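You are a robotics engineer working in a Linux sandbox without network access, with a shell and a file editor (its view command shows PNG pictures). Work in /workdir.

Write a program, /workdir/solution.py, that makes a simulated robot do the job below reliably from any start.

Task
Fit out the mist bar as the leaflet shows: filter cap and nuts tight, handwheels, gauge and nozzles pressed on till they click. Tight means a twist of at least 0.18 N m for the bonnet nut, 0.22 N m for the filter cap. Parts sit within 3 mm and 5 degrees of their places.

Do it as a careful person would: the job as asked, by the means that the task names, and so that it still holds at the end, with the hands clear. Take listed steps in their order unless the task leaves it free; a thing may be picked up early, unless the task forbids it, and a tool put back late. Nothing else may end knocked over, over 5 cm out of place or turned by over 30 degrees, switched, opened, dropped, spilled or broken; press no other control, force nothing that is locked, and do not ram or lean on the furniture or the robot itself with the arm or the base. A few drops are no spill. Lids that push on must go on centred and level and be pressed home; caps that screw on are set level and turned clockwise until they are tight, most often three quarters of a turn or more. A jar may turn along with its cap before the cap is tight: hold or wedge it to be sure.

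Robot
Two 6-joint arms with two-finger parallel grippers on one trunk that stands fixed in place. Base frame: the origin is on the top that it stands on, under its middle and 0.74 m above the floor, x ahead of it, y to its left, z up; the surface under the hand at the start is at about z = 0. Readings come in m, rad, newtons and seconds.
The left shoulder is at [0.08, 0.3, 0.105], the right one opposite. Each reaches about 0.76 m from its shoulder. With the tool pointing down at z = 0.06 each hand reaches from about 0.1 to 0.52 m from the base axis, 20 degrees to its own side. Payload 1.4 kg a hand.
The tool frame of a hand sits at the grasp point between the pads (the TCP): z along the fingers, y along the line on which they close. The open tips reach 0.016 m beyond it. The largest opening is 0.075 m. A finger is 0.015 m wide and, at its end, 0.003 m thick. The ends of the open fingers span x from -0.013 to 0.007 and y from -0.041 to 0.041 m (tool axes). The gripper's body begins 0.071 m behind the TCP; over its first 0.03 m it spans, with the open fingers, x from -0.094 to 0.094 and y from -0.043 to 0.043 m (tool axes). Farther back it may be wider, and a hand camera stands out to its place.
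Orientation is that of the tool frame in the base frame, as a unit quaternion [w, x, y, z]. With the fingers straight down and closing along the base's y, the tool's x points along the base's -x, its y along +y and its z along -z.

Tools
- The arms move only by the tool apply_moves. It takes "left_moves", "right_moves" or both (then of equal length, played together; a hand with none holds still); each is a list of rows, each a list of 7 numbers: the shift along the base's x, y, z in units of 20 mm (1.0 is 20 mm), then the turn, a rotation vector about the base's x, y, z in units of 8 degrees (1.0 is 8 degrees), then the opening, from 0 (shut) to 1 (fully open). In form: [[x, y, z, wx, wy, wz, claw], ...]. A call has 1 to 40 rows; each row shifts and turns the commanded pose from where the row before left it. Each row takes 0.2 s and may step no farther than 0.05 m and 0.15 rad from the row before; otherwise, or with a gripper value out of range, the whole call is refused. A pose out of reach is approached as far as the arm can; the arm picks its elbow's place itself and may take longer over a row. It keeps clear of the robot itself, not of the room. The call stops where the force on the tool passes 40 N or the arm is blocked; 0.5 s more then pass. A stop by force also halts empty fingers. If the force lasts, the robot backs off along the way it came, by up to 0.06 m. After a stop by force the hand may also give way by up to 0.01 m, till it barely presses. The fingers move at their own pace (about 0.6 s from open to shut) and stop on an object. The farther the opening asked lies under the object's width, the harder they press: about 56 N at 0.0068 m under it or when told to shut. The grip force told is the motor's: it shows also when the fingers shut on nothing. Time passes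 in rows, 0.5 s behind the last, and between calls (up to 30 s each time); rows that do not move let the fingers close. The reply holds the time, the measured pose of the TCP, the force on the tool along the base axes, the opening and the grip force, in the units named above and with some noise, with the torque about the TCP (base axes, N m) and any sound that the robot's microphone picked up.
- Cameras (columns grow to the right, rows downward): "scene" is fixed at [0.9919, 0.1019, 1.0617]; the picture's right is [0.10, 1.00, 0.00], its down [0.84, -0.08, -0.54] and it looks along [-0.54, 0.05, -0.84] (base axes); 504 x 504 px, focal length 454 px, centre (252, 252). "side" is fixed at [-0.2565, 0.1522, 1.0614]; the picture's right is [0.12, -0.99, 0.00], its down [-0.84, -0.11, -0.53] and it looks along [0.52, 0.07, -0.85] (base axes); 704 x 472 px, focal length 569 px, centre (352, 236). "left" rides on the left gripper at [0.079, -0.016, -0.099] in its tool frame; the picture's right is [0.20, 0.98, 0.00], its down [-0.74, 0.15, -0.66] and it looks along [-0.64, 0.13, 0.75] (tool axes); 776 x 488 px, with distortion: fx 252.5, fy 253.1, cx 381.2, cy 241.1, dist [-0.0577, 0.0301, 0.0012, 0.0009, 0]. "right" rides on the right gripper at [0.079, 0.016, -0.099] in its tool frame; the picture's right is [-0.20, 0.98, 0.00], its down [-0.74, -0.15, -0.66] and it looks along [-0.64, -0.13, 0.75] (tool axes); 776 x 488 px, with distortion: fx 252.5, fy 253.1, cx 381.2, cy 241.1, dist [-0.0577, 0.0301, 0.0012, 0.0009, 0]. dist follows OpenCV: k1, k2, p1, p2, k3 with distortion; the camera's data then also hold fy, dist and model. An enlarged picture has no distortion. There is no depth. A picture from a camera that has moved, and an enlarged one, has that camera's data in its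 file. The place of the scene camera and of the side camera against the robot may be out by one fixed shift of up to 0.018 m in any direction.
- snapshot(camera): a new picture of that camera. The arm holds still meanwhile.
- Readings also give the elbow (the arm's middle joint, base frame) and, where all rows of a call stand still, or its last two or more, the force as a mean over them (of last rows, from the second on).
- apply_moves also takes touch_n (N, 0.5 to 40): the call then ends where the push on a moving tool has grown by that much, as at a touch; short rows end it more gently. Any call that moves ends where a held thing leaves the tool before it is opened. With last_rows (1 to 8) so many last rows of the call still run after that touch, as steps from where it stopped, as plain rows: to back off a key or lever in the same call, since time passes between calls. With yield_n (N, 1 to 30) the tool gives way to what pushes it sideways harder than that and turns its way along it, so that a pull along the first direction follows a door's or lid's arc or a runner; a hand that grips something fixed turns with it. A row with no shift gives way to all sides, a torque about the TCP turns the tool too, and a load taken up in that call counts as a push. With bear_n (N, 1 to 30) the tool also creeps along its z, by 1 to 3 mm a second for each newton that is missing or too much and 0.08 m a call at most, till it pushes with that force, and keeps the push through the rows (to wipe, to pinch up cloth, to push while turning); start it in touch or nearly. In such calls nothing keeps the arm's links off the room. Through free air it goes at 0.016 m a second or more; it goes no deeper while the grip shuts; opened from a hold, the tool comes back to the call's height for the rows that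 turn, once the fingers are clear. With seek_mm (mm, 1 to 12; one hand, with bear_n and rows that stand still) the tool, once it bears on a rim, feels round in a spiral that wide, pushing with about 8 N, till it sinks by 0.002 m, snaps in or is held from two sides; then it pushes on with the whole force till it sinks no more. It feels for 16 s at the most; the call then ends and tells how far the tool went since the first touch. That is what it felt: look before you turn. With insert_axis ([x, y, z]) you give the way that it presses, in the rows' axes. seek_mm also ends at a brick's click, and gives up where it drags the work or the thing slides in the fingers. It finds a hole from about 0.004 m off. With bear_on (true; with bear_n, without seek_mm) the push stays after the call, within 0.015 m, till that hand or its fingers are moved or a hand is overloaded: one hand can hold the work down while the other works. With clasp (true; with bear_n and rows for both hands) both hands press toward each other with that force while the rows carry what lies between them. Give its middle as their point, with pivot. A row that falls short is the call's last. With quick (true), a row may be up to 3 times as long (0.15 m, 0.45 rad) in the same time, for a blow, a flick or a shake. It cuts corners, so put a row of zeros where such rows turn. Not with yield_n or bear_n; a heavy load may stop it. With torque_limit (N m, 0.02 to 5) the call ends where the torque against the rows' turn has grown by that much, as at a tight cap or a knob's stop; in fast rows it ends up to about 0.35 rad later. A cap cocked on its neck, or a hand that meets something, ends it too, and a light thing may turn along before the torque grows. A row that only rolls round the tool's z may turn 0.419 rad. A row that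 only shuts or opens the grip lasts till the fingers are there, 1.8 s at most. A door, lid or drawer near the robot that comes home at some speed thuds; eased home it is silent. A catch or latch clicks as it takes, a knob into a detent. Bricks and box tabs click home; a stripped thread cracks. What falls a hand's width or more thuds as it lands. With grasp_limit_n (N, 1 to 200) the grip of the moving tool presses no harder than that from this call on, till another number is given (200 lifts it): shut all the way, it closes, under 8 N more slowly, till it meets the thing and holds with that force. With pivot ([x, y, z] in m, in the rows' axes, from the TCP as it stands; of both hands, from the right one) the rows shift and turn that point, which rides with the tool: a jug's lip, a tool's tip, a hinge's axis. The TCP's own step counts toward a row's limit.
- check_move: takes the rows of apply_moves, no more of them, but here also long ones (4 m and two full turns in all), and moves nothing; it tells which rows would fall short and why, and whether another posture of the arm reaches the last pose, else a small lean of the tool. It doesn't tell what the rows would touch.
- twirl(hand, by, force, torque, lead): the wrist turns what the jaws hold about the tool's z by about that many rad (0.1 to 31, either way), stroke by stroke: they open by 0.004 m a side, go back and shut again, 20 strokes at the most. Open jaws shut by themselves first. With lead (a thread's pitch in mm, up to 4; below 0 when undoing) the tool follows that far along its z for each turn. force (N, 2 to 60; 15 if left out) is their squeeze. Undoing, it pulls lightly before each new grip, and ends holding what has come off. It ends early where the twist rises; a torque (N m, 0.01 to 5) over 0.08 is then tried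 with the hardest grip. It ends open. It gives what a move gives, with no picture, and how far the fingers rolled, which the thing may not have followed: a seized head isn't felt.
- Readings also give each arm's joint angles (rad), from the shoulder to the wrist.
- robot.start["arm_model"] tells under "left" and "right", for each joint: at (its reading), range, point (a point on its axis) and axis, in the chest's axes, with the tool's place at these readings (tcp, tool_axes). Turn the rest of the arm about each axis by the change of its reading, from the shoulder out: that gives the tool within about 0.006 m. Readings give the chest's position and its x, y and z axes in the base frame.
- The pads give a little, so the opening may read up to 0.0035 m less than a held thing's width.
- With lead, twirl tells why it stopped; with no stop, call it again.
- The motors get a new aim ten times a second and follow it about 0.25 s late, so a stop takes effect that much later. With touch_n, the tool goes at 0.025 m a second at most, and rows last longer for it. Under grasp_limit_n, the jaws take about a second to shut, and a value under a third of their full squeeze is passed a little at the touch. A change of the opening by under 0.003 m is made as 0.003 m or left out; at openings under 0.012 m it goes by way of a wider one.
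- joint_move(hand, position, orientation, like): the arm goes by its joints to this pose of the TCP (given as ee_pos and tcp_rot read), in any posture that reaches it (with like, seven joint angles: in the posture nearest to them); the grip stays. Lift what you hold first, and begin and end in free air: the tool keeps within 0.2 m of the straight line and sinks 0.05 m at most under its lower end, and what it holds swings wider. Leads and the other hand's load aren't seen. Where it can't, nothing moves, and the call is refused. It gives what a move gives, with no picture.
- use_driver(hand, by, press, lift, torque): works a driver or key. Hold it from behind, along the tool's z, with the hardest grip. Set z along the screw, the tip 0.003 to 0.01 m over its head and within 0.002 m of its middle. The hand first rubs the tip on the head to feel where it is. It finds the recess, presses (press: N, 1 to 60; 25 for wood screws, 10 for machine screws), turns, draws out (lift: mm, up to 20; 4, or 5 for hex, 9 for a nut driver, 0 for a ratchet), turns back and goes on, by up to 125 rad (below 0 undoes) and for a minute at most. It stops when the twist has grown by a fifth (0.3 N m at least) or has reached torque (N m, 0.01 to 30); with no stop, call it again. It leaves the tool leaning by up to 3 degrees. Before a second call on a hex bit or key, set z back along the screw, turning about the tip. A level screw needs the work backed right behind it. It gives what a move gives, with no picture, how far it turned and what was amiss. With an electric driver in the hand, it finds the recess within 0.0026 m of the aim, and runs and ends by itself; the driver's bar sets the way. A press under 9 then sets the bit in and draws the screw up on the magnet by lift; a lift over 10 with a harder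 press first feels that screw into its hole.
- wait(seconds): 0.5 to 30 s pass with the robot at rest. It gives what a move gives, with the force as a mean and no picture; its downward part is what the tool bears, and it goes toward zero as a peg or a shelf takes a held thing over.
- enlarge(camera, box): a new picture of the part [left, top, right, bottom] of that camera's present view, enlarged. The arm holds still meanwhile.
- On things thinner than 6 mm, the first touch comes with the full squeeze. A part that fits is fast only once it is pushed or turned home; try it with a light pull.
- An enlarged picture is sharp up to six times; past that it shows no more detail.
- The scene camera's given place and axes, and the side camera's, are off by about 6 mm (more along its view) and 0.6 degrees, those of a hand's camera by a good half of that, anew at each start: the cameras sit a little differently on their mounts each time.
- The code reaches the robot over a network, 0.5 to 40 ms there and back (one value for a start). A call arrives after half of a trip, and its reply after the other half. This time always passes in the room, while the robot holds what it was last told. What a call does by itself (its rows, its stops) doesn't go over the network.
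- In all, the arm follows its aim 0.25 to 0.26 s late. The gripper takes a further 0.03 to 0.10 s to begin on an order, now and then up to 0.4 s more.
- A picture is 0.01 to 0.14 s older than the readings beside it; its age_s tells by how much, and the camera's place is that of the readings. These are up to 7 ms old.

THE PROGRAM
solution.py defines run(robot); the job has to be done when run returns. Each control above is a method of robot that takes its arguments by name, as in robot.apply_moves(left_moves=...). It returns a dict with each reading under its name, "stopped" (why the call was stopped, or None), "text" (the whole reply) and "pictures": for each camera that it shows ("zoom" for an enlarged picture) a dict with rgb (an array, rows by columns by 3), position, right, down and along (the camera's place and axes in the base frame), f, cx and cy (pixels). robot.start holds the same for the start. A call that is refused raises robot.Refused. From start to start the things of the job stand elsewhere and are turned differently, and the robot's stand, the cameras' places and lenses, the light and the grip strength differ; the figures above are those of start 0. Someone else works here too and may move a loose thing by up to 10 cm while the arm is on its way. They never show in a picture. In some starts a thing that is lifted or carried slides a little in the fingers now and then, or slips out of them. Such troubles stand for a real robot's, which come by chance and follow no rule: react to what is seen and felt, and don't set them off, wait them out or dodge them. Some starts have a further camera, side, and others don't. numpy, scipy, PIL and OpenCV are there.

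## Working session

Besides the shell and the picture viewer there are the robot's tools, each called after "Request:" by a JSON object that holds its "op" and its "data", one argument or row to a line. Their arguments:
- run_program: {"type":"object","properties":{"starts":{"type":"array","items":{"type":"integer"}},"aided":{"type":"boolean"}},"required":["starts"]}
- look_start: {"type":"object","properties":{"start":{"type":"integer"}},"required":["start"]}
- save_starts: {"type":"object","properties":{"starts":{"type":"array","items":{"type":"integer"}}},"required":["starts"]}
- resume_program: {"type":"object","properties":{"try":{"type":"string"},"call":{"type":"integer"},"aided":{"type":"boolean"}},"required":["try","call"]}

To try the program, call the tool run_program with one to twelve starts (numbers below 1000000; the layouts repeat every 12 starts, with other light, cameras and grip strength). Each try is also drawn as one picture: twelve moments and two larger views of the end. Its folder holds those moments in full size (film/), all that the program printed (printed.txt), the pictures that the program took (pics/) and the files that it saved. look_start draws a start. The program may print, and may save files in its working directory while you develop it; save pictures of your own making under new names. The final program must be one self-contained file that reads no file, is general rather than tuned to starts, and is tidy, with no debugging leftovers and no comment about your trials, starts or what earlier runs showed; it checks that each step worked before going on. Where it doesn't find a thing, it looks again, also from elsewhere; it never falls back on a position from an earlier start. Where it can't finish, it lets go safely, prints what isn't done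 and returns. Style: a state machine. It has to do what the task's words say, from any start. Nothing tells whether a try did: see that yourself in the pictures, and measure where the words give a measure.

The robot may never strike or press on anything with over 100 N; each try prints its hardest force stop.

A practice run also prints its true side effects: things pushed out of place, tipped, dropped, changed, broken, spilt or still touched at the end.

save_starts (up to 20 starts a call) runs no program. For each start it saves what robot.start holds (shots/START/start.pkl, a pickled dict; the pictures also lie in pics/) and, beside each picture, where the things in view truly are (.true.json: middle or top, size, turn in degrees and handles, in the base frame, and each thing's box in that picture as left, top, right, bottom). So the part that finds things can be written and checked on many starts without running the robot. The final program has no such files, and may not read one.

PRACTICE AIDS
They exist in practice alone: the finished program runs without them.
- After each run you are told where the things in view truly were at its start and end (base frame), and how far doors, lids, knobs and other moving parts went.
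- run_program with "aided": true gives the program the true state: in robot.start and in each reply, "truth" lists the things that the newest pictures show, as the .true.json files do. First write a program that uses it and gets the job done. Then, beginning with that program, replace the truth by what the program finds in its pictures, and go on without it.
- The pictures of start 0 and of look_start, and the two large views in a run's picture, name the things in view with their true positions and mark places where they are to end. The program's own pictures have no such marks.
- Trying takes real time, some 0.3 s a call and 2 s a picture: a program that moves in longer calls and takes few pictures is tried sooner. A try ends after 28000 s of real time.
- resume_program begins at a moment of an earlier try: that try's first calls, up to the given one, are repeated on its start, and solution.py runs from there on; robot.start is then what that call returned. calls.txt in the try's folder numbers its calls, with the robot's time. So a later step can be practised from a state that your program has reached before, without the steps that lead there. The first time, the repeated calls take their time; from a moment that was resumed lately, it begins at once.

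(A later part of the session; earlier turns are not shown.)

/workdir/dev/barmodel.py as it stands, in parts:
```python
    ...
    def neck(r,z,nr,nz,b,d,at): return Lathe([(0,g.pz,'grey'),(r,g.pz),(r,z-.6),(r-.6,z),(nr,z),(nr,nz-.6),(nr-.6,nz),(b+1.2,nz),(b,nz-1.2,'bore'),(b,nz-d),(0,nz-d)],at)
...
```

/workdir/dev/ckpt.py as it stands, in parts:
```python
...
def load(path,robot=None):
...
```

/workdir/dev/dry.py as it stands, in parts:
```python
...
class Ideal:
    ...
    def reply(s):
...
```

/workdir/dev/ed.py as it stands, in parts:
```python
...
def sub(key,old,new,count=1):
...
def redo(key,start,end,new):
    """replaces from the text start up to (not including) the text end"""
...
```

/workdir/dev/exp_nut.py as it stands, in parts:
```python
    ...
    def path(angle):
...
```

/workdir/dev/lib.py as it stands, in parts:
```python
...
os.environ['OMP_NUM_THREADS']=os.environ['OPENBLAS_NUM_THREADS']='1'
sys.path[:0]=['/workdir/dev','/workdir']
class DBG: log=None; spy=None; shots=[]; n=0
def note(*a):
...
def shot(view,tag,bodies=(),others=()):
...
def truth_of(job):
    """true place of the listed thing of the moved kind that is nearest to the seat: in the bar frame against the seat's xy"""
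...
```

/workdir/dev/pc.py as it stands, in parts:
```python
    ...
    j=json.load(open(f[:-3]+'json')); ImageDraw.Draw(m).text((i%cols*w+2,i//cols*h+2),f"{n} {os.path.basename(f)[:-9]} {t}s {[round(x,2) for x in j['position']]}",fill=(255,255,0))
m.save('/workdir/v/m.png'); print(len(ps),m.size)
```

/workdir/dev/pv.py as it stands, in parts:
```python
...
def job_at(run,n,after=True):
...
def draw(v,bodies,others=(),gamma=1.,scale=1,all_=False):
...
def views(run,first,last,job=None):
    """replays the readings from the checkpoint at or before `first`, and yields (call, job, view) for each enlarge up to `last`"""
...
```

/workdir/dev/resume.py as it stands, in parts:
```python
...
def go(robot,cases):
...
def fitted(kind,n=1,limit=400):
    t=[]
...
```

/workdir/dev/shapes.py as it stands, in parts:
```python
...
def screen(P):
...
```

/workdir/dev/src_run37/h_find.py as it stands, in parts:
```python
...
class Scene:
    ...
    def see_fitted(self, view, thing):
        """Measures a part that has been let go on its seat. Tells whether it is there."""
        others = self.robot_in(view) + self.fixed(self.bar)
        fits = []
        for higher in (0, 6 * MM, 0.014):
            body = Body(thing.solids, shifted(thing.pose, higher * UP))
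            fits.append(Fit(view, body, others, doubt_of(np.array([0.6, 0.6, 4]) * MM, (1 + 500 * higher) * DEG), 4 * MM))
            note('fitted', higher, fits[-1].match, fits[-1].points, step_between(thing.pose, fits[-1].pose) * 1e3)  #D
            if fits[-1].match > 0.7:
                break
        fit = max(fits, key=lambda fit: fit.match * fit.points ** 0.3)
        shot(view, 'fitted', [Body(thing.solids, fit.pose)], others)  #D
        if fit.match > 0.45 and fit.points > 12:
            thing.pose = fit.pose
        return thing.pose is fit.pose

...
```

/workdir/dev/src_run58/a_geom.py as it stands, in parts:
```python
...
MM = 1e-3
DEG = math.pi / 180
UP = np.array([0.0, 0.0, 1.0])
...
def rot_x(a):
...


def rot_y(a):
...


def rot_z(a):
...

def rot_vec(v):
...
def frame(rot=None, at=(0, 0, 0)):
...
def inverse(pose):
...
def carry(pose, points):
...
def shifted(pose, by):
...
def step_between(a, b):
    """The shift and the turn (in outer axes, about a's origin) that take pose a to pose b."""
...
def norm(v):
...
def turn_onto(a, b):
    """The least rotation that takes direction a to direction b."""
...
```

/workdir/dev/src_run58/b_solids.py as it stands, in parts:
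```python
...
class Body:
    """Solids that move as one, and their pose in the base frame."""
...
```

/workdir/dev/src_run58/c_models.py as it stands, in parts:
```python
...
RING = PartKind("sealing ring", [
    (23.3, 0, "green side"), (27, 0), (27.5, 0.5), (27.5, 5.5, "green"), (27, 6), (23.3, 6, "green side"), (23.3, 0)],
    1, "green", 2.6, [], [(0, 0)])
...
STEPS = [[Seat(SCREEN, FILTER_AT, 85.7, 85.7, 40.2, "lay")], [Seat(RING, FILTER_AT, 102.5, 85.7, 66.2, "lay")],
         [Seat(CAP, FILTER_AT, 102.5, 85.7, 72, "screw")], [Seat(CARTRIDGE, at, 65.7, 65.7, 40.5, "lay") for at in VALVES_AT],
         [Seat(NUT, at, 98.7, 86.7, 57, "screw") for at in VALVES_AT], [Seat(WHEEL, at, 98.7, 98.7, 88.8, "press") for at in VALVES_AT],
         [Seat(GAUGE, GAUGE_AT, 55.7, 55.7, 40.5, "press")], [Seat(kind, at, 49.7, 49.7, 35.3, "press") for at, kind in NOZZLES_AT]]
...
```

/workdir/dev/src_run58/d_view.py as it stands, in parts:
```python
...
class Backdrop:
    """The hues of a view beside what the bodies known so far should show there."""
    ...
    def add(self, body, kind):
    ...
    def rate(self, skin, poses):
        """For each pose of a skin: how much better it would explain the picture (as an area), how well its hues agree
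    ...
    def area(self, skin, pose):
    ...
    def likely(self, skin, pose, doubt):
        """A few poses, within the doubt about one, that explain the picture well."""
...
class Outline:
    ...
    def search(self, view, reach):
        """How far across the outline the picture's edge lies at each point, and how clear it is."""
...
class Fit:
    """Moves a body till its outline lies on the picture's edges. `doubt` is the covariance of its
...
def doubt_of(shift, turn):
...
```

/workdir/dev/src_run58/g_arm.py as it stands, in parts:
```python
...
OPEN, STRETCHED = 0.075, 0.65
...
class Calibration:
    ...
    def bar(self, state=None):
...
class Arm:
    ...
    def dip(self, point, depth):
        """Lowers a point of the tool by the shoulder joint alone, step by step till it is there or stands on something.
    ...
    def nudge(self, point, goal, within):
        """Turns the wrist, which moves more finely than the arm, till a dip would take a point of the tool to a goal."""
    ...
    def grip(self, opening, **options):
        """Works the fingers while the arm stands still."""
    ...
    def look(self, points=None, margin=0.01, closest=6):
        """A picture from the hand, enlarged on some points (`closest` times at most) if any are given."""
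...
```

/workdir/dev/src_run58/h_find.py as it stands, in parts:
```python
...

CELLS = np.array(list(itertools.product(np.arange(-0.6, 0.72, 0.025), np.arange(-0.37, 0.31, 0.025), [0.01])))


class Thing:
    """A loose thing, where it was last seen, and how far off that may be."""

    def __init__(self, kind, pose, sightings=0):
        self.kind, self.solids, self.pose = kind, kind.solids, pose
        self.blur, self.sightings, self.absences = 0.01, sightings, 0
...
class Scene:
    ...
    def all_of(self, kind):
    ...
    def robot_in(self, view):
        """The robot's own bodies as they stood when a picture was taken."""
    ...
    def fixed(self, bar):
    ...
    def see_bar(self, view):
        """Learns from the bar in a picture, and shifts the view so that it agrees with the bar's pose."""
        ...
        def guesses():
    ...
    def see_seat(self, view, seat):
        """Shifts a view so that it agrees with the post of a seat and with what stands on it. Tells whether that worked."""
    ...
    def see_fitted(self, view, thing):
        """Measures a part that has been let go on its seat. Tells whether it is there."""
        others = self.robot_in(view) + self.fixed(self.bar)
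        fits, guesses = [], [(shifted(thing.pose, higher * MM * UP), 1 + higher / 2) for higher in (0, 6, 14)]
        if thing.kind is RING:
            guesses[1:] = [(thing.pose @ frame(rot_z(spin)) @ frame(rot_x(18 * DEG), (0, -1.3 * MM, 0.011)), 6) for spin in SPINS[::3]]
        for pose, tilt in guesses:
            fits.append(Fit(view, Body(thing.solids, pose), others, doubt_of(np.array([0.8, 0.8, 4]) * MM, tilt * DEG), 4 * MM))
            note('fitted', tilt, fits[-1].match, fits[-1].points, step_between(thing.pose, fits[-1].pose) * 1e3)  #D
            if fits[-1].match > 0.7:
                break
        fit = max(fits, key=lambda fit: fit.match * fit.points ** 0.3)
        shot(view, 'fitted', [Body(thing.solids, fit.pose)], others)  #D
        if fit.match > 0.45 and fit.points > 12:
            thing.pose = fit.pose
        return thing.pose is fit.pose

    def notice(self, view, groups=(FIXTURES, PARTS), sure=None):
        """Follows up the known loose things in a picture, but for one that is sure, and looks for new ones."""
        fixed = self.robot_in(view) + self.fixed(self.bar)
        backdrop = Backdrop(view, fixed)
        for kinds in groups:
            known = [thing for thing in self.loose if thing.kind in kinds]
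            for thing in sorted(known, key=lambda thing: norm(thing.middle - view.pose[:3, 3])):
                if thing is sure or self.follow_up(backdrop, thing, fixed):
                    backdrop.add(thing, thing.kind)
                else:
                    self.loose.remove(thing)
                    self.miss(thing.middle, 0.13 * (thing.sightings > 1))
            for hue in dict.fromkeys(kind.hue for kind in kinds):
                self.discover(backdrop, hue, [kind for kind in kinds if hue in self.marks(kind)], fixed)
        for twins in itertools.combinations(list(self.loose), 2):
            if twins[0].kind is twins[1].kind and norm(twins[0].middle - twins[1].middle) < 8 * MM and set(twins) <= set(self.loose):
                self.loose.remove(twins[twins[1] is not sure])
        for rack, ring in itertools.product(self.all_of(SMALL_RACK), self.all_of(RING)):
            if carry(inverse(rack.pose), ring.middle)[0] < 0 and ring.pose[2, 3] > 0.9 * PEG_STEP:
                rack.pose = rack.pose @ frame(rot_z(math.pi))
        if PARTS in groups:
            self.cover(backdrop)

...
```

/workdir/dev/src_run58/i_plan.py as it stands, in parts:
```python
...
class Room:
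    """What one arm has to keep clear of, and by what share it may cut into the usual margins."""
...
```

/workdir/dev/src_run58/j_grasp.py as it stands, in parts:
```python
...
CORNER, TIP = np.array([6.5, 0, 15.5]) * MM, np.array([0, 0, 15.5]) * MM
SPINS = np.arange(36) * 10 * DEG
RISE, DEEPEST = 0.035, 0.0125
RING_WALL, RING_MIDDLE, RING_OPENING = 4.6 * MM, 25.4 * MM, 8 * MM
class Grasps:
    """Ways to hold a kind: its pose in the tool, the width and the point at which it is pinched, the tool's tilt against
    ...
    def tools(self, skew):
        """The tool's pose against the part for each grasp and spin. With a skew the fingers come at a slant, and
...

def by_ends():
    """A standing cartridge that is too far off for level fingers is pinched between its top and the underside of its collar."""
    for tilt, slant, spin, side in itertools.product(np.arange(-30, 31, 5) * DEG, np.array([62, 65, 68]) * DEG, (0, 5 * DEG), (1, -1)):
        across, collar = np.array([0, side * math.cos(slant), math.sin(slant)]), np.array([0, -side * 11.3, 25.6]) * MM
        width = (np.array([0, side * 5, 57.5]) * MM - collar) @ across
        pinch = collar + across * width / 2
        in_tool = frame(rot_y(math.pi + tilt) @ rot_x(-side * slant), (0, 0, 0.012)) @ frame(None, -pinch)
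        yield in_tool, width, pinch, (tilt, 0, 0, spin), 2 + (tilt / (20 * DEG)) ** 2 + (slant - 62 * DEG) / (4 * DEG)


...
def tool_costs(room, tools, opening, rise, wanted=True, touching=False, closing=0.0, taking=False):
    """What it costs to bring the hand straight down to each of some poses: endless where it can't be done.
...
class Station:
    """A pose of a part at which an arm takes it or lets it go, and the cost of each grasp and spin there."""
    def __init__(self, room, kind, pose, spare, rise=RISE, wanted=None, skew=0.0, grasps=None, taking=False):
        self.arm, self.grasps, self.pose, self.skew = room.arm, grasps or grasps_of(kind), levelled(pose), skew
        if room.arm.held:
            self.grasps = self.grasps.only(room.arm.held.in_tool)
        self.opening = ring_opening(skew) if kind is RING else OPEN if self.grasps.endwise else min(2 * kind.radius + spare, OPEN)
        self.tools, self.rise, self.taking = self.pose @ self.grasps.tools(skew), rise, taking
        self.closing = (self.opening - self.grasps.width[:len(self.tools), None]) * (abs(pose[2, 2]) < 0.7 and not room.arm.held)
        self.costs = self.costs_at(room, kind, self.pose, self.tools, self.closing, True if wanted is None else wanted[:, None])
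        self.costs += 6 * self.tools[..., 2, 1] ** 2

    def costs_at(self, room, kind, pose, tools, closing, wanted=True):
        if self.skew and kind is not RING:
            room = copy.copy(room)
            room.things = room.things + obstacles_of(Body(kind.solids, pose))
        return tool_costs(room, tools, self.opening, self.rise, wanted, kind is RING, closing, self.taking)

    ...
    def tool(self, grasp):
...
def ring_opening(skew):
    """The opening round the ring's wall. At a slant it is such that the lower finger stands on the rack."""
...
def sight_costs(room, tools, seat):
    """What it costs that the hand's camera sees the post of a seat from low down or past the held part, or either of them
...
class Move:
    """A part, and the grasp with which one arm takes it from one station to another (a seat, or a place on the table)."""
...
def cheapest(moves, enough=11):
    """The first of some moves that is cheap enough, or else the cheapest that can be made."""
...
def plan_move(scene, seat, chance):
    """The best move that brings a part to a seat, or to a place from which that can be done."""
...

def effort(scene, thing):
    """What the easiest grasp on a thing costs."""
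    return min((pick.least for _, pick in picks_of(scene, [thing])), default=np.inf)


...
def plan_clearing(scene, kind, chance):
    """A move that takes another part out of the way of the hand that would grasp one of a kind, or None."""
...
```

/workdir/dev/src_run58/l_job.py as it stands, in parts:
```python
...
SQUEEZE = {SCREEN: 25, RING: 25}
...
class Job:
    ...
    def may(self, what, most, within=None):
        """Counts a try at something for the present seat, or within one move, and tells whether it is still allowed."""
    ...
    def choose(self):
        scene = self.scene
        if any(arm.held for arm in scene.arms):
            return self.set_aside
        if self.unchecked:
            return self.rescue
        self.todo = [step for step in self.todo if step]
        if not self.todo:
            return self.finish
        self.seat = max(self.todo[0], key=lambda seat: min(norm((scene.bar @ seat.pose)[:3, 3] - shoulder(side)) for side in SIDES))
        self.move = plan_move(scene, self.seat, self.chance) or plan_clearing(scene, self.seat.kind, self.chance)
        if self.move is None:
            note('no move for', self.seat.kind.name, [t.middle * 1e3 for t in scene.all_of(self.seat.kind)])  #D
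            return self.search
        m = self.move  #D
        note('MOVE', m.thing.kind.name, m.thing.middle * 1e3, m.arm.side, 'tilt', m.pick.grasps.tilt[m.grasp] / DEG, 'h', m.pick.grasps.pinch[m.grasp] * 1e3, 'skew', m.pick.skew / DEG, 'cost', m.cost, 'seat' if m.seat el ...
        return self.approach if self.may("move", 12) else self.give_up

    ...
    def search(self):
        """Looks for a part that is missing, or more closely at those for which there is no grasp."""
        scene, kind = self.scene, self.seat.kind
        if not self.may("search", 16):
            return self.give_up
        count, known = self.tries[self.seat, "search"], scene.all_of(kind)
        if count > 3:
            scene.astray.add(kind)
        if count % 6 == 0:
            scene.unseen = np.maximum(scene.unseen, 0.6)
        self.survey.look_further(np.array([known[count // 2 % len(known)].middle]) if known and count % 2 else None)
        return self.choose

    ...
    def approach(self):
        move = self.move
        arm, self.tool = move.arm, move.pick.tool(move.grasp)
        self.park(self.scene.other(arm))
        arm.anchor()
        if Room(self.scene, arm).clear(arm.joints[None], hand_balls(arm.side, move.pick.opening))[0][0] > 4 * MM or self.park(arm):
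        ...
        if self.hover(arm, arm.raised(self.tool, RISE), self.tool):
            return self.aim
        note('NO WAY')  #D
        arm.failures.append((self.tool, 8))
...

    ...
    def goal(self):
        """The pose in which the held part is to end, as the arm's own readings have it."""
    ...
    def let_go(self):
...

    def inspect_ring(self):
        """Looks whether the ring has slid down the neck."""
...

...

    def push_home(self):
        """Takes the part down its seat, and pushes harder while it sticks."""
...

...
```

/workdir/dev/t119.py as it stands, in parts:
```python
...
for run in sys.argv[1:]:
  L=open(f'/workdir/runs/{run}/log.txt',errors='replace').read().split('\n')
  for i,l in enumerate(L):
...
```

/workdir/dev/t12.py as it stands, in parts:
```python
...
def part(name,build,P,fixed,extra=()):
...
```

```bash
cd /workdir && cat dev/ed.py && python - <<'E'
import sys; sys.path.insert(0,'/workdir/dev')
from ed import *
sub('h','''        fits, guesses = [], [(shifted(thing.pose, higher * MM * UP), 1 + higher / 2) for higher in (0, 6, 14)]
        if thing.kind is RING:
            guesses[1:] = [(thing.pose @ frame(rot_z(spin)) @ frame(rot_x(18 * DEG), (0, -1.3 * MM, 0.011)), 6) for spin in SPINS[::3]]
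        for pose, tilt in guesses:
''','''        fits = []
        for pose, tilt in ((shifted(thing.pose, higher * MM * UP), 1 + higher / 2) for higher in (0, 6, 14)):
''')
sub('h','''    def notice(self, view,''','''    def see_on_neck(self, view, ring):
        """Measures the ring on the neck, be it down, cocked or perched on the screen. Tells whether it is there."""
        others = self.robot_in(view) + self.fixed(self.bar)
        backdrop, poses, found = Backdrop(view, others), self.bar @ ON_NECK, []
        doubt = doubt_of(np.array([1.5, 1.5, 2]) * MM, np.array([5, 5, 0.1]) * DEG)
        for pose in poses[np.argsort(-backdrop.rate(RING.skin, poses)[0])[:4]]:
            fit = Fit(view, Body(RING.solids, backdrop.likely(RING.skin, pose, doubt)[0]), others, doubt, 2 * MM)
            (gain,), (agree,), (seen,) = backdrop.rate(RING.skin, fit.pose[None])
            note('neck', round(fit.match, 2), round(fit.points), 'gain', gain / backdrop.area(RING.skin, fit.pose), agree, seen, (fit.pose - poses[0])[:3, 3] * 1e3, fit.pose[:2, 2] / DEG)  #D
            if fit.match > 0.3 and fit.points > 12 and agree > 0.3:
                found.append((gain * (1 + fit.match), fit.pose))
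        if found:
            ring.pose = max(found, key=lambda pair: pair[0])[1]
            shot(view, 'fitted', [Body(RING.solids, ring.pose)], others)  #D
        return bool(found)

    def notice(self, view,''')
sub('h','''[0.01])))

''','''[0.01])))
NECK = STEPS[1][0]
ON_NECK = np.array([NECK.pose] + [
    NECK.pose @ frame(rot_z(spin * DEG)) @ frame(rot_y(tilt * DEG), np.array([aside, 0, height]) * MM)
    for spin, tilt, aside, height in itertools.product(range(0, 360, 20), range(0, 37, 9), (0, 3, 7), range(0, 29, 4))
    if height > 0.4 * tilt and aside < 0.3 * height])

''')
E
cat > dev/t130.py <<'E'
"""see_on_neck on recorded ring inspections"""
from pv import *
import lib
ims=[]
for run in sys.argv[1:]:
    for f in sorted(glob.glob(f'/workdir/runs/{run}/c*_inspect_ring.pkl')):
        n=int(re.search(r'c(\d+)_',f).group(1)); job=ckpt.load(f,Fake)[0]
        for k,job,v in views(run,n+1,n+1,job):
            sc,seat,ring=job.scene,job.move.seat,job.move.thing
            v.pose,v.slip=inverse(job.slip)@v.pose,job.slip
            ring.pose=sc.bar@seat.pose; sc.loose.append(ring); ok=sc.see_seat(v,seat); sc.loose.remove(ring)
            t=time.time(); seen=sc.see_on_neck(v,ring); part=inverse(sc.bar@seat.pose)@ring.pose
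            L=[l for l in open(f'/workdir/runs/{run}/log.txt',errors='ignore') if l.startswith(f'{k} ') and 'INSPECT' in l]
            print(run,k,ok,seen,np.round(part[:3,3]*1e3,1),np.round(part[:2,2]/DEG,1),round(math.acos(min(part[2,2],1))/DEG),L[0][L[0].find('TRUE'):].strip() if L else '',round(time.time()-t,1))
            v.note=run+' '+str(k); ims.append(cv2.resize(draw(v,[Body(RING.solids,ring.pose)],sc.fixed(sc.bar)),None,fx=.5,fy=.5,interpolation=cv2.INTER_AREA))
while len(ims)%4: ims.append(ims[0]*0)
cv2.imwrite('/workdir/v/m.png',np.vstack([np.hstack(ims[i:i+4]) for i in range(0,len(ims),4)]))
E
cd dev && python t130.py 058_start84 045_start36 048_start48 048_start54 048_start55 2>&1 | cut -c1-170 | grep -v "^.*seat 0"
```

```text
import glob
def sub(key,old,new,count=1):
    path=glob.glob(f'/workdir/src/{key}*.py')[0] if len(key)<3 else key
    s=open(path).read(); assert old in s,(path,old[:70]); open(path,'w').write(s.replace(old,new,count))
def redo(key,start,end,new):
    """replaces from the text start up to (not including) the text end"""
    path=glob.glob(f'/workdir/src/{key}*.py')[0]; s=open(path).read(); i=s.index(start); j=s.index(end,i+len(start)) if end else len(s); open(path,'w').write(s[:i]+new+s[j:])
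058_start84 187 True True [ 2.9  0.5 11.9] [18.  15.3] 24 TRUE [3. 3.] z[63. 99.] yaw -85.0 tilt 28 0.2
045_start36 196 True True [-0.9  1.4 12.2] [  9.1 -21.6] 24 TRUE [ 1. -1.] z[64. 99.] yaw -131.0 tilt 25 0.2
045_start36 213 True True [-0.8 -1.  11.7] [ 10.6 -22.4] 26 TRUE [ 1. -1.] z[63. 99.] yaw -127.0 tilt 25 0.2
048_start48 189 True True [ 0.1  4.3 14.8] [ 3.1 22.5] 23 TRUE [1. 5.] z[ 66. 102.] yaw 173.0 tilt 24 0.2
048_start48 204 True True [ 0.4  1.9 12.5] [ 1.5 27.5] 29 TRUE [1. 5.] z[ 60. 104.] yaw 178.0 tilt 29 0.3
048_start48 286 True True [-0.8  0.6 -0.6] [0.9 0. ] 1 TRUE [0. 2.] z[66. 72.] yaw -147.0 tilt 0 0.2
048_start54 142 True True [-0.2  1.  11.2] [-14.5 -14.5] 21 TRUE [ 1. -3.] z[64. 97.] yaw -162.0 tilt 21 0.3
048_start54 158 True True [-0.5 -0.4 11.3] [-18.5  -2.7] 19 TRUE [ 2. -3.] z[68. 95.] yaw -161.0 tilt 19 0.3
048_start54 174 True True [-0.4  1.4  9.3] [-5.5 -5. ] 7 TRUE [ 1. -2.] z[69. 93.] yaw -162.0 tilt 15 0.3
048_start54 191 True True [ 0.1  0.2 -1.5] [-0.1  0.4] 0 TRUE [ 3. -2.] z[66. 72.] yaw -165.0 tilt 0 0.2
048_start55 186 True True [ 0.3  0.5 -0.1] [-0.3  0.2] 0 TRUE [1. 5.] z[66. 72.] yaw -99.0 tilt 0 0.2
```

View /workdir/v/m.png

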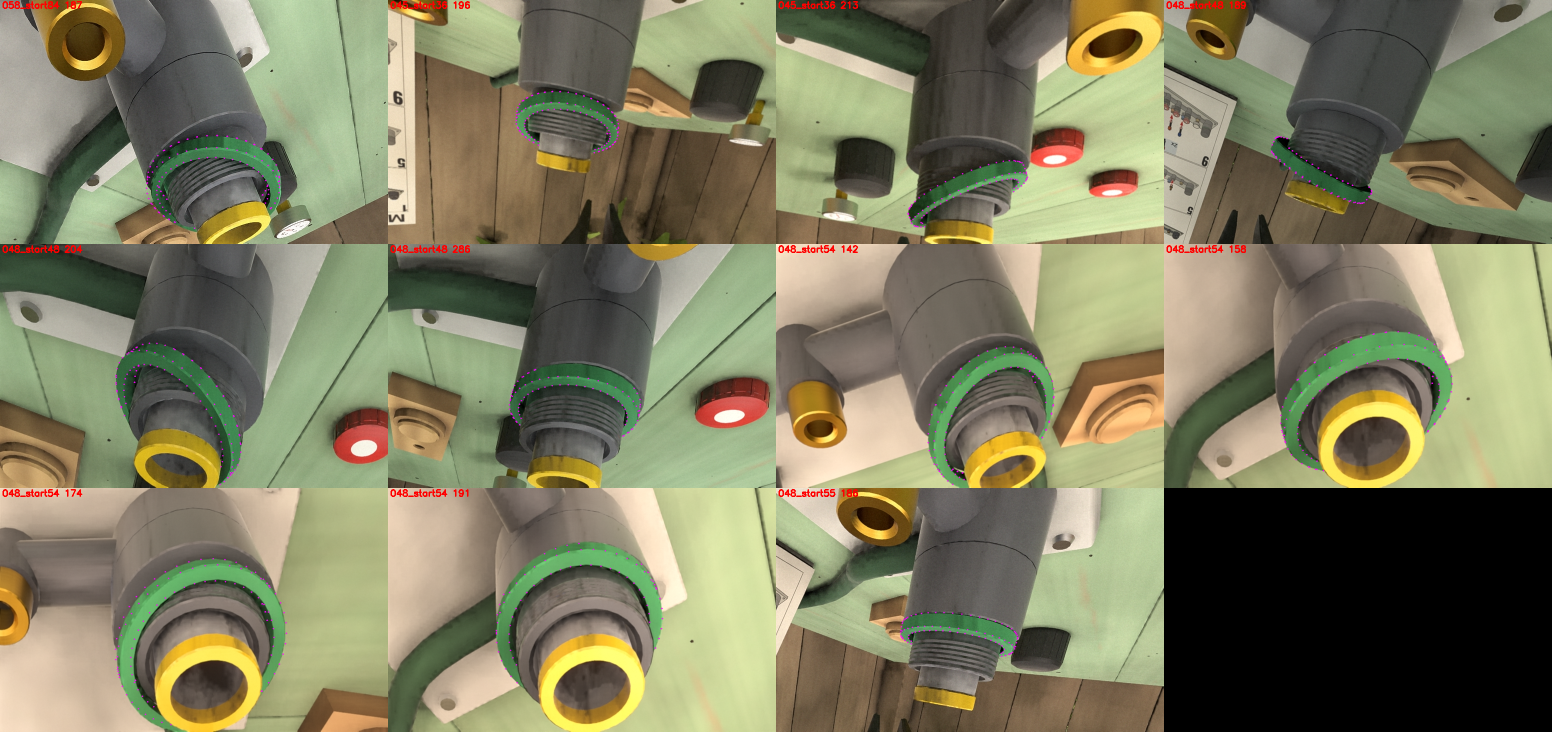

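```bash
cd /workdir && python - <<'E'
import sys; sys.path.insert(0,'/workdir/dev')
from ed import *
sub('j','''def by_ends():''','''def across():
    """Gripped from outside the ring can't be carried, as it gives, but it can be turned on the neck."""
    for tilt in np.arange(-60, 61, 7.5) * DEG:
        in_tool = frame(rot_y(math.pi + tilt), (-2 * MM, 0, 9 * MM)) @ frame(None, -RING.middle)
        yield in_tool, 2 * RING.radius, RING.middle, (tilt, 0, 0, 0), 0.0


def by_ends():''')
sub('j','''        self.opening = ring_opening(skew) if kind is RING else OPEN''','''        self.by_wall = self.grasps.width[0] == RING_WALL
        self.opening = ring_opening(skew) if self.by_wall else OPEN''')
sub('j','''        if self.skew and kind is not RING:
            room = copy''','''        if self.skew and not self.by_wall:
            room = copy''')
sub('j','wanted, kind is RING, closing','wanted, self.by_wall, closing')
sub('j','''def effort(scene, thing):''','''def levelling(bar, ring):
    """The motion that turns a cocked ring level just under the rim, with its low side drawn up against the neck."""
    axis, rim = ring.pose[:3, 2], carry(bar @ NECK.pose, (NECK.entry - NECK.home - 3.5 * MM) * UP)
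    return frame(turn_onto(axis, UP), rim - 2.5 * MM * np.clip(axis * [1, 1, 0] / 0.25, -1, 1)) @ frame(None, -ring.middle)


def plan_levelling(scene, seat):
    """A move that seats a ring which has stayed on the rim, or None."""
    moves = []
    for ring, arm in itertools.product(scene.all_of(RING), scene.arms):
        if seat is NECK and norm(ring.middle - carry(scene.bar @ seat.pose, 0.02 * UP)) < 0.025:
            room = Room(scene, arm, [ring])
            station = Station(room, RING, ring.pose, 0.012, grasps=Grasps(across()))
            level = levelling(scene.bar, ring) @ station.tools
            station.costs += 150 * station.tools[..., 2, 1] ** 2 + tool_costs(room, level, station.opening, RISE)
            station.costs += sight_costs(room, frame(None, RISE * UP) @ station.tools, seat) + 3 * (station.tools[..., 2, 2] + 0.9) ** 2
            moves.append(Move(ring, station, station, seat))
    return cheapest(moves, 0)


def effort(scene, thing):''')
sub('l','''        self.move = plan_move(scene, self.seat, self.chance) or plan_clearing(scene, self.seat.kind, self.chance)
''','''        self.move = (plan_levelling(scene, self.seat) or plan_move(scene, self.seat, self.chance)
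                     or plan_clearing(scene, self.seat.kind, self.chance))
''')
sub('l','''        if count > 3:
            scene.astray.add(kind)
''','''        if kind is RING and kind in scene.astray and not known and self.may("look at neck", 2):
            scene.loose.append(Thing(RING, shifted(scene.bar @ NECK.pose, 0.016 * UP)))
            return self.choose
        if count > 3:
            scene.astray.add(kind)
''')
sub('l','''            return self.aim
        note('NO WAY')''','''            return self.aim_across if move.pick is move.put else self.aim
        note('NO WAY')''')
redo('l','    def inspect_ring(self):','    def push_home(self):','''    def see_ring(self):
        """Measures the ring on the neck. Tells whether it is there, and whether it is down."""
        scene, ring = self.scene, self.move.thing
        view = scene.look(self.move.arm, carry(self.goal(), [(0, 0, 0.03), (0, 0, -0.01)]), 0.036, slip=self.slip)
        if scene.see_seat(view, NECK):
            self.slip = view.slip
        seen = scene.see_on_neck(view, ring)
        part = inverse(scene.bar @ NECK.pose) @ ring.pose
        note('INSPECT', ring.kind.name, 'seen', seen, part[:3, 3] * 1e3, part[:2, 2] / DEG, truth_of(self))  #D
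        return seen, seen and norm(part[:2, 3]) < 4 * MM and part[2, 3] < 4.5 * MM and norm(part[:2, 2]) < 7 * DEG

    def inspect_ring(self):
        """Looks whether the ring has slid down the neck."""
        scene, ring = self.scene, self.move.thing
        ring.pose, ring.blur = shifted(scene.bar @ NECK.pose, 0.012 * UP), MM
        scene.loose.append(ring)
        seen, down = self.see_ring()
        if down or not seen:
            scene.loose.remove(ring)
        return self.accept if down else self.choose if seen else self.lost

    def aim_across(self):
        """Measures a ring that has stayed on the rim, and brings the open fingers down on either side of it."""
        scene, move = self.scene, self.move
        arm, ring, planned = move.arm, move.thing, move.thing.pose
        view = scene.look(arm)
        scene.see_bar(view)
        self.slip = view.slip
        seen, down = self.see_ring()
        if down or not seen:
            scene.loose.remove(ring)
            return self.accept if down else self.search
        self.tool = self.slip @ shifted(self.tool, ring.middle - carry(planned, RING.middle))
        if abs((ring.pose - planned)[:3, 2] @ self.tool[:3, 1]) > 8 * DEG or ring.sightings == 0:
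            ring.sightings += 1
            return self.choose
        arm.go(self.tool, 0.008, rest=3)
        arm.nudge(TIP, carry(self.tool, TIP), 1.2 * MM)
        arm.dip(TIP, (carry(arm.pose, TIP) - carry(self.tool, TIP))[2])
        note('across', step_between(self.tool, arm.pose) * 1e3)  #D
        return self.level_ring

    def level_ring(self):
        """Grips the ring lightly, turns it level round the neck and lets it slide down."""
        arm, ring = self.move.arm, self.move.thing
        arm.grip(2 * RING.radius - 2 * MM, grasp_limit_n=SQUEEZE[RING])
        level = self.slip @ levelling(self.scene.bar, ring) @ inverse(self.slip) @ arm.pose
        note('gripped', arm.gap * 1e3, arm.reply[arm.side + '_grasp_force'], step_between(self.tool, arm.pose) * 1e3)  #D
        arm.go(level, 0.008, free=False)
        note('levelled', arm.gap * 1e3, arm.reply[arm.side + '_grasp_force'], step_between(level, arm.pose) * 1e3)  #D
        shot(self.scene.look(arm, ring.middle, 0.05, slip=self.slip), 'level', []); note(truth_of(self))  #D
        arm.dip(TIP, (carry(arm.pose, TIP) - carry(level, TIP))[2] + 5 * MM)
        self.scene.loose.remove(ring)
        self.let_go()
        return self.inspect_ring

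''')
E
cat > solution.py <<'E'
import sys; sys.path.insert(0,'/workdir/dev')
from resume import *
def run(robot): go(robot,[('058_start84/c0186_inspect_ring.pkl',None,fitted(RING,1,200))])
E
cat dev/ckpt.py | head -40; cd dev && python - <<'E'
from pv import *
for run,n in (('058_start84',186),('045_start36',195),('048_start48',188),('048_start54',141)):
    job=job_at(run,n)
    for k,job,v in views(run,n+1,n+1,job):
        sc,seat,ring=job.scene,job.move.seat,job.move.thing
        v.pose,v.slip=inverse(job.slip)@v.pose,job.slip
        sc.see_seat(v,seat); sc.see_on_neck(v,ring); ring.blur=MM; sc.loose.append(ring); t=time.time()
        m=plan_levelling(sc,seat); T=m.pick.tool(m.grasp)
        print(seat is NECK,m.arm.side,m.cost,m.pick.grasps.tilt[m.grasp]/DEG,T[:3,1],T[:3,2],(levelling(sc.bar,ring)@T)[:3,2],time.time()-t)
E
```

```text
"""Pickles job state, keeping the identity of module constants."""
import pickle,lib,numpy as np
def table():
    t={}
    for k in lib.FIXTURES+lib.PARTS: t['k'+k.name]=k; t['s'+k.name]=k.solids
    for i,st in enumerate(lib.STEPS):
        for j,s in enumerate(st): t[f'seat{i}{j}']=s
    return t
def station(d):
    o=lib.Station.__new__(lib.Station); o.__dict__.update(d); o.grasps.__dict__.setdefault('ways',np.zeros((1,4))); o.tools=o.pose@o.grasps.tools(o.skew); return o
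def save(obj,path):
    ids={id(v):k for k,v in table().items()}
    class P(pickle.Pickler):
        def persistent_id(s,o):
            if id(o) in ids: return ids[id(o)]
            if type(o).__name__=='Spy' or getattr(o,'__name__','')=='Fake': return 'robot'
            if isinstance(o,lib.View) or (callable(o) and type(o).__name__=='function' and '<locals>' in o.__qualname__): return 'none'
            if isinstance(o,np.ndarray) and o.dtype==np.uint8 and o.ndim==3: return 'img%d,%d'%o.shape[:2]
            if isinstance(o,lib.Grasps) and len(o.in_tool)>1:
                for k in lib.PARTS:
                    if lib.grasps_of(k) is o: return 'g'+k.name
        def reducer_override(s,o):
            if isinstance(o,lib.Station): return station,({k:v for k,v in o.__dict__.items() if k not in('tools','arm')},),{'arm':o.arm}
            return NotImplemented
    P(open(path,'wb')).dump(obj)
def load(path,robot=None):
    t=table()
    class U(pickle.Unpickler):
        def persistent_load(s,k):
            if k=='robot': return robot
            if k=='none': return None
            if k.startswith('img'): return np.zeros((*map(int,k[3:].split(',')),3),np.uint8)
            if k[0]=='g': return lib.grasps_of(t['k'+k[1:]])
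            return t[k]
    o=U(open(path,'rb')).load()
    job=o[0] if isinstance(o,tuple) else None
    if job is not None and hasattr(job,'scene'): upgrade(job.scene)
    return o
def upgrade(sc):
    c=sc.calibration
True left 15.757694528503707 -22.5 [ 0.8607 -0.4845 -0.1562] [ 0.2753  0.7013 -0.6576] [ 0.1996  0.3265 -0.9239] 0.04365038871765137
True left 0.27279954415648394 22.5 [0.382  0.9242 0.    ] [ 0.6718 -0.2776 -0.6868] [ 0.3537 -0.1462 -0.9239] 0.0485684871673584
True left 0.004144846340997942 52.5 [0.797 0.604 0.   ] [ 0.2938 -0.3877 -0.8737] [ 0.4792 -0.6323 -0.6088] 0.03849601745605469
True left 0.04905903152132053 14.999999999999998 [0.7109 0.7033 0.    ] [ 0.4129 -0.4173 -0.8096] [ 0.182  -0.184  -0.9659] 0.07073855400085449
```

```bash
cd /workdir/dev && cat > t131.py <<'E'
from pv import *
np.set_printoptions(linewidth=220,precision=1,suppress=True)
run,n='058_start84',186
job=job_at(run,n)
for k,job,v in views(run,n+1,n+1,job):
    sc,seat,ring=job.scene,job.move.seat,job.move.thing
    v.pose,v.slip=inverse(job.slip)@v.pose,job.slip
    sc.see_seat(v,seat); sc.see_on_neck(v,ring); ring.blur=MM; sc.loose.append(ring)
    room=Room(sc,sc.arms[0],[ring]); st=Station(room,RING,ring.pose,.012,grasps=Grasps(across())); lv=levelling(sc.bar,ring)@st.tools
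    idx=[34,35,0,1,2,16,17,18,19,20]
    print(np.c_[st.grasps.tilt/DEG,st.costs[:,idx],tool_costs(room,lv,st.opening,RISE)[:,idx]])
    print([(t.kind.name,np.round(carry(inverse(sc.bar),t.middle)*1e3)) for t in sc.loose if norm(t.middle-ring.middle)<.25])
    for tilt in range(0,36,9):
      out=[]
      for spin in range(0,360,30):
        ring.pose=sc.bar@NECK.pose@frame(rot_z(spin*DEG))@frame(rot_y(tilt*DEG),(.001,0,.012)); m=plan_levelling(sc,seat); out.append(m.cost/2 if m else np.inf)
      print(tilt,np.array(out))
E
python t131.py
```

```text
[[-60.    inf   inf   inf   inf   inf   inf   inf   inf   inf   2.4   inf   inf   inf   inf   inf   inf   inf   inf   inf   inf]
 [-52.5   inf   inf   inf   inf   inf   inf   inf   inf   inf   2.3   inf   inf   inf   inf   inf   inf   inf   inf   inf   inf]
 [-45.    inf   inf   inf   inf   inf   inf   inf   inf   inf   2.6   0.9   inf   inf   inf   inf   inf   inf   inf   inf   inf]
 [-37.5   inf   inf   inf   inf   inf   inf   inf   inf   inf   3.6   0.    0.6   inf   inf   inf   inf   inf   inf   inf   inf]
 [-30.    inf   inf   inf   inf   inf   inf   inf   inf   inf   inf   0.    inf   inf   inf   inf   inf   inf   inf   inf   inf]
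 [-22.5   4.    inf   inf   inf   inf   inf   inf   inf   inf   inf   0.1   inf   inf   inf   inf   inf   inf   inf   inf   inf]
 [-15.    0.8   inf   inf   inf   inf   inf   inf   inf   inf   inf   inf   inf   inf   inf   inf   inf   inf   inf   inf   inf]
 [ -7.5   inf   inf   inf   inf   inf   inf   inf   inf   inf   inf   inf   inf   inf   inf   inf   inf   inf   inf   inf   inf]
 [  0.    inf   inf   inf   inf   inf   inf   inf   inf   inf   inf   inf   inf   inf   inf   inf   inf   inf   inf   inf   inf]
 [  7.5   inf   inf   inf   inf   inf   inf   inf   inf   inf   inf   inf   inf   inf   inf   inf   inf   inf   inf   inf   inf]
 [ 15.    inf   inf   inf   inf   inf   inf   inf   inf   inf   inf   inf   inf   inf   inf   inf   inf   inf   inf   inf   inf]
 [ 22.5   inf   inf   inf   inf   inf   inf   inf   inf   inf   inf   inf   inf   inf   inf   inf   inf   inf   inf   inf   inf]
 [ 30.    inf   inf   inf   inf   inf   2.2   inf   inf   inf   inf   inf   inf   inf   inf   inf   inf   inf   inf   inf   inf]
 [ 37.5   inf   inf   inf   inf   inf   inf   inf   inf   inf   inf   inf   inf   inf   inf   inf   0.    inf   inf   inf   inf]
 [ 45.    inf   inf   inf   inf   inf   inf   inf   inf   inf   inf   inf   inf   inf   inf   inf   0.    inf   inf   inf   inf]
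 [ 52.5   inf   inf   inf   inf   inf   inf   inf   inf   inf   inf   inf   inf   inf   inf   inf   0.    0.5   inf   inf   inf]
 [ 60.    inf   inf   inf   inf   4.4   inf   inf   inf   inf   inf   inf   inf   inf   inf   inf   inf   inf   inf   inf   inf]]
[('handwheel', array([-39., -93.,   8.])), ('handwheel', array([-193., -112.,    8.])), ('filter cap', array([-301.,    7.,   19.])), ('handwheel', array([-213., -208.,    8.])), ('sealing ring', array([-135.,    2.,   80.]))]
0 [0. 0. 0. 0. 0. 0. 0. 0. 0. 0. 0. 0.]
9 [0.1 0.3 0.1 0.  0.  0.  0.  0.3 0.2 0.1 0.  0. ]
18 [0.2 1.4 0.2 0.1 0.1 0.1 0.2 1.1 0.5 0.2 0.1 0.1]
27 [2.5 6.  1.  0.  0.  0.  2.7 3.9 1.7 0.4 0.2 0.2]
```

```bash
cd /workdir && python - <<'E'
import sys; sys.path.insert(0,'/workdir/dev')
from ed import *
redo('j','def levelling(bar, ring):','def plan_levelling','''def levelling(bar, ring):
    """The motion that turns a cocked ring level, or nearly, just under the rim, with its low side drawn up against the neck."""
    lean, rim = ring.pose[:3, 2] * [1, 1, 0], carry(bar @ NECK.pose, (NECK.entry - NECK.home - 3.5 * MM) * UP)
    turn = rot_vec(np.cross(lean, UP) * min(1, 21 * DEG / (norm(lean) + 1e-9)))
    return frame(turn, rim - 2.5 * MM * lean / max(norm(lean), 0.25)) @ frame(None, -ring.middle)


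''')
E
cd dev && python t131.py | tail -4; cd ..
```

```text
0 [0. 0. 0. 0. 0. 0. 0. 0. 0. 0. 0. 0.]
9 [0.1 0.3 0.1 0.  0.  0.  0.  0.3 0.2 0.1 0.  0. ]
18 [0.2 1.3 0.2 0.1 0.1 0.1 0.2 1.1 0.5 0.2 0.1 0.1]
27 [0.4 4.8 1.  0.  0.  0.  0.3 1.  1.7 0.2 0.1 0.1]
```

Request:
{"op": "resume_program", "data": {
  "try": "058_start84",
  "call": 186,
  "aided": true
}}

```text
start 84: the program ran to its end; ended at 441 s after 18 calls; force stops 0; side effects: none; picture: runs/059_start84/film.png
truly, at the start (base frame, m): valve cartridge middle [0.51, 0.036, 0.029], turned -9.0 degrees; valve cartridge middle [0.272, 0.087, 0.029], turned 44.0 degrees; valve cartridge middle [0.351, -0.147, 0.029], turned -65.0 degrees; valve cartridge middle [0.368, -0.069, 0.029], turned 32.0 degrees; filter screen middle [0.367, 0.513, 0.031], turned -134.0 degrees; sealing ring middle [0.75, 0.312, 0.031], turned -146.0 degrees; bonnet nut middle [0.292, 0.164, 0.008], turned -31.0 degrees; red handwheel middle [0.285, 0.283, 0.008], turned 165.0 degrees; blue mist nozzle middle [0.189, 0.042, 0.009], turned 128.0 degrees; bonnet nut middle [0.221, 0.127, 0.008], turned 142.0 degrees; red handwheel middle [0.522, 0.398, 0.008], turned 20.0 degrees; orange mist nozzle middle [0.415, -0.02, 0.009], turned -139.0 degrees; bonnet nut middle [0.155, -0.032, 0.008], turned -79.0 degrees; red handwheel middle [0.428, 0.277, 0.008], turned 141.0 degrees; orange mist nozzle middle [0.22, -0.012, 0.009], turned -20.0 degrees; bonnet nut middle [0.136, 0.209, 0.008], turned 161.0 degrees
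truly, at the end (base frame, m): valve cartridge middle [0.51, 0.036, 0.029], turned -9.0 degrees; valve cartridge middle [0.272, 0.087, 0.029], turned 44.0 degrees; valve cartridge middle [0.351, -0.147, 0.029], turned -65.0 degrees; valve cartridge middle [0.368, -0.069, 0.029], turned 32.0 degrees; filter screen middle [0.562, 0.279, 0.071], turned 116.0 degrees; sealing ring middle [0.563, 0.28, 0.069], turned -87.0 degrees; bonnet nut middle [0.292, 0.164, 0.008], turned -31.0 degrees; red handwheel middle [0.285, 0.283, 0.008], turned 165.0 degrees; blue mist nozzle middle [0.189, 0.042, 0.009], turned 128.0 degrees; bonnet nut middle [0.221, 0.127, 0.008], turned 142.0 degrees; red handwheel middle [0.522, 0.398, 0.008], turned 20.0 degrees; orange mist nozzle middle [0.415, -0.02, 0.009], turned -139.0 degrees; bonnet nut middle [0.155, -0.032, 0.008], turned -79.0 degrees; red handwheel middle [0.428, 0.277, 0.008], turned 141.0 degrees; orange mist nozzle middle [0.22, -0.012, 0.009], turned -20.0 degrees; bonnet nut middle [0.136, 0.209, 0.008], turned 161.0 degrees
058_start84/c0186_inspect_ring.pkl
```

```bash
cd /workdir; grep -a -v -E "neck 0|seat 0" runs/059_start84/log.txt | cut -c1-200; ls runs/059_start84/*.jpg
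```

```text
186 t0 > inspect_ring
187 t0 INSPECT sealing ring seen True [-0.1 0.5 12.3] [21.5 14.3] TRUE [3. 3.] z[63. 99.] yaw -85.0 tilt 28
187 t0 > choose
187 t0 MOVE sealing ring [562.2 279.3 81.1] left tilt 30 h [0. 0. 3.] skew 0 cost 14.3 seat [-135.  0. 66.2]
187 t0 > approach
190 t423 > aim_across
192 t423 INSPECT sealing ring seen True [-0.6 0. 12.5] [22.1 14.9] TRUE [3. 3.] z[63. 99.] yaw -85.0 tilt 28
193 t426    dip -1.08 left -1.08 gave 0 calls 0 lead 0.7
194 t427 across [-0.7 0. -1. -0.8 -4. -0.3]
194 t427 > level_ring
195 t429 gripped 55.2 15.1 [0.1 -0.4 -1. -3.8 -7.7 -0.4]
196 t434 levelled 53.6 7 [0.2 0.1 -2.2 4.1 5.4 0.9]
197 t434 TRUE [-0.  1.] z[75. 91.] yaw -87.0 tilt 8
199 t435    dip 2.77 left 0.0452 gave -0.0199 calls 2 lead 0.774
203 t441 > inspect_ring
204 t441 INSPECT sealing ring seen True [-0.7 -0.1 -0. ] [1.4 -0.2] TRUE [-0.  1.] z[66. 72.] yaw -87.0 tilt 0
204 t441 > accept
204 t441 FITTED sealing ring
204 t441 > choose
204 t441 real 24 robot 22 cpu 3
runs/059_start84/s0187_fitted.jpg
runs/059_start84/s0187_seat.jpg
runs/059_start84/s0192_fitted.jpg
runs/059_start84/s0192_seat.jpg
runs/059_start84/s0197_level.jpg
runs/059_start84/s0204_fitted.jpg
runs/059_start84/s0204_seat.jpg
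```

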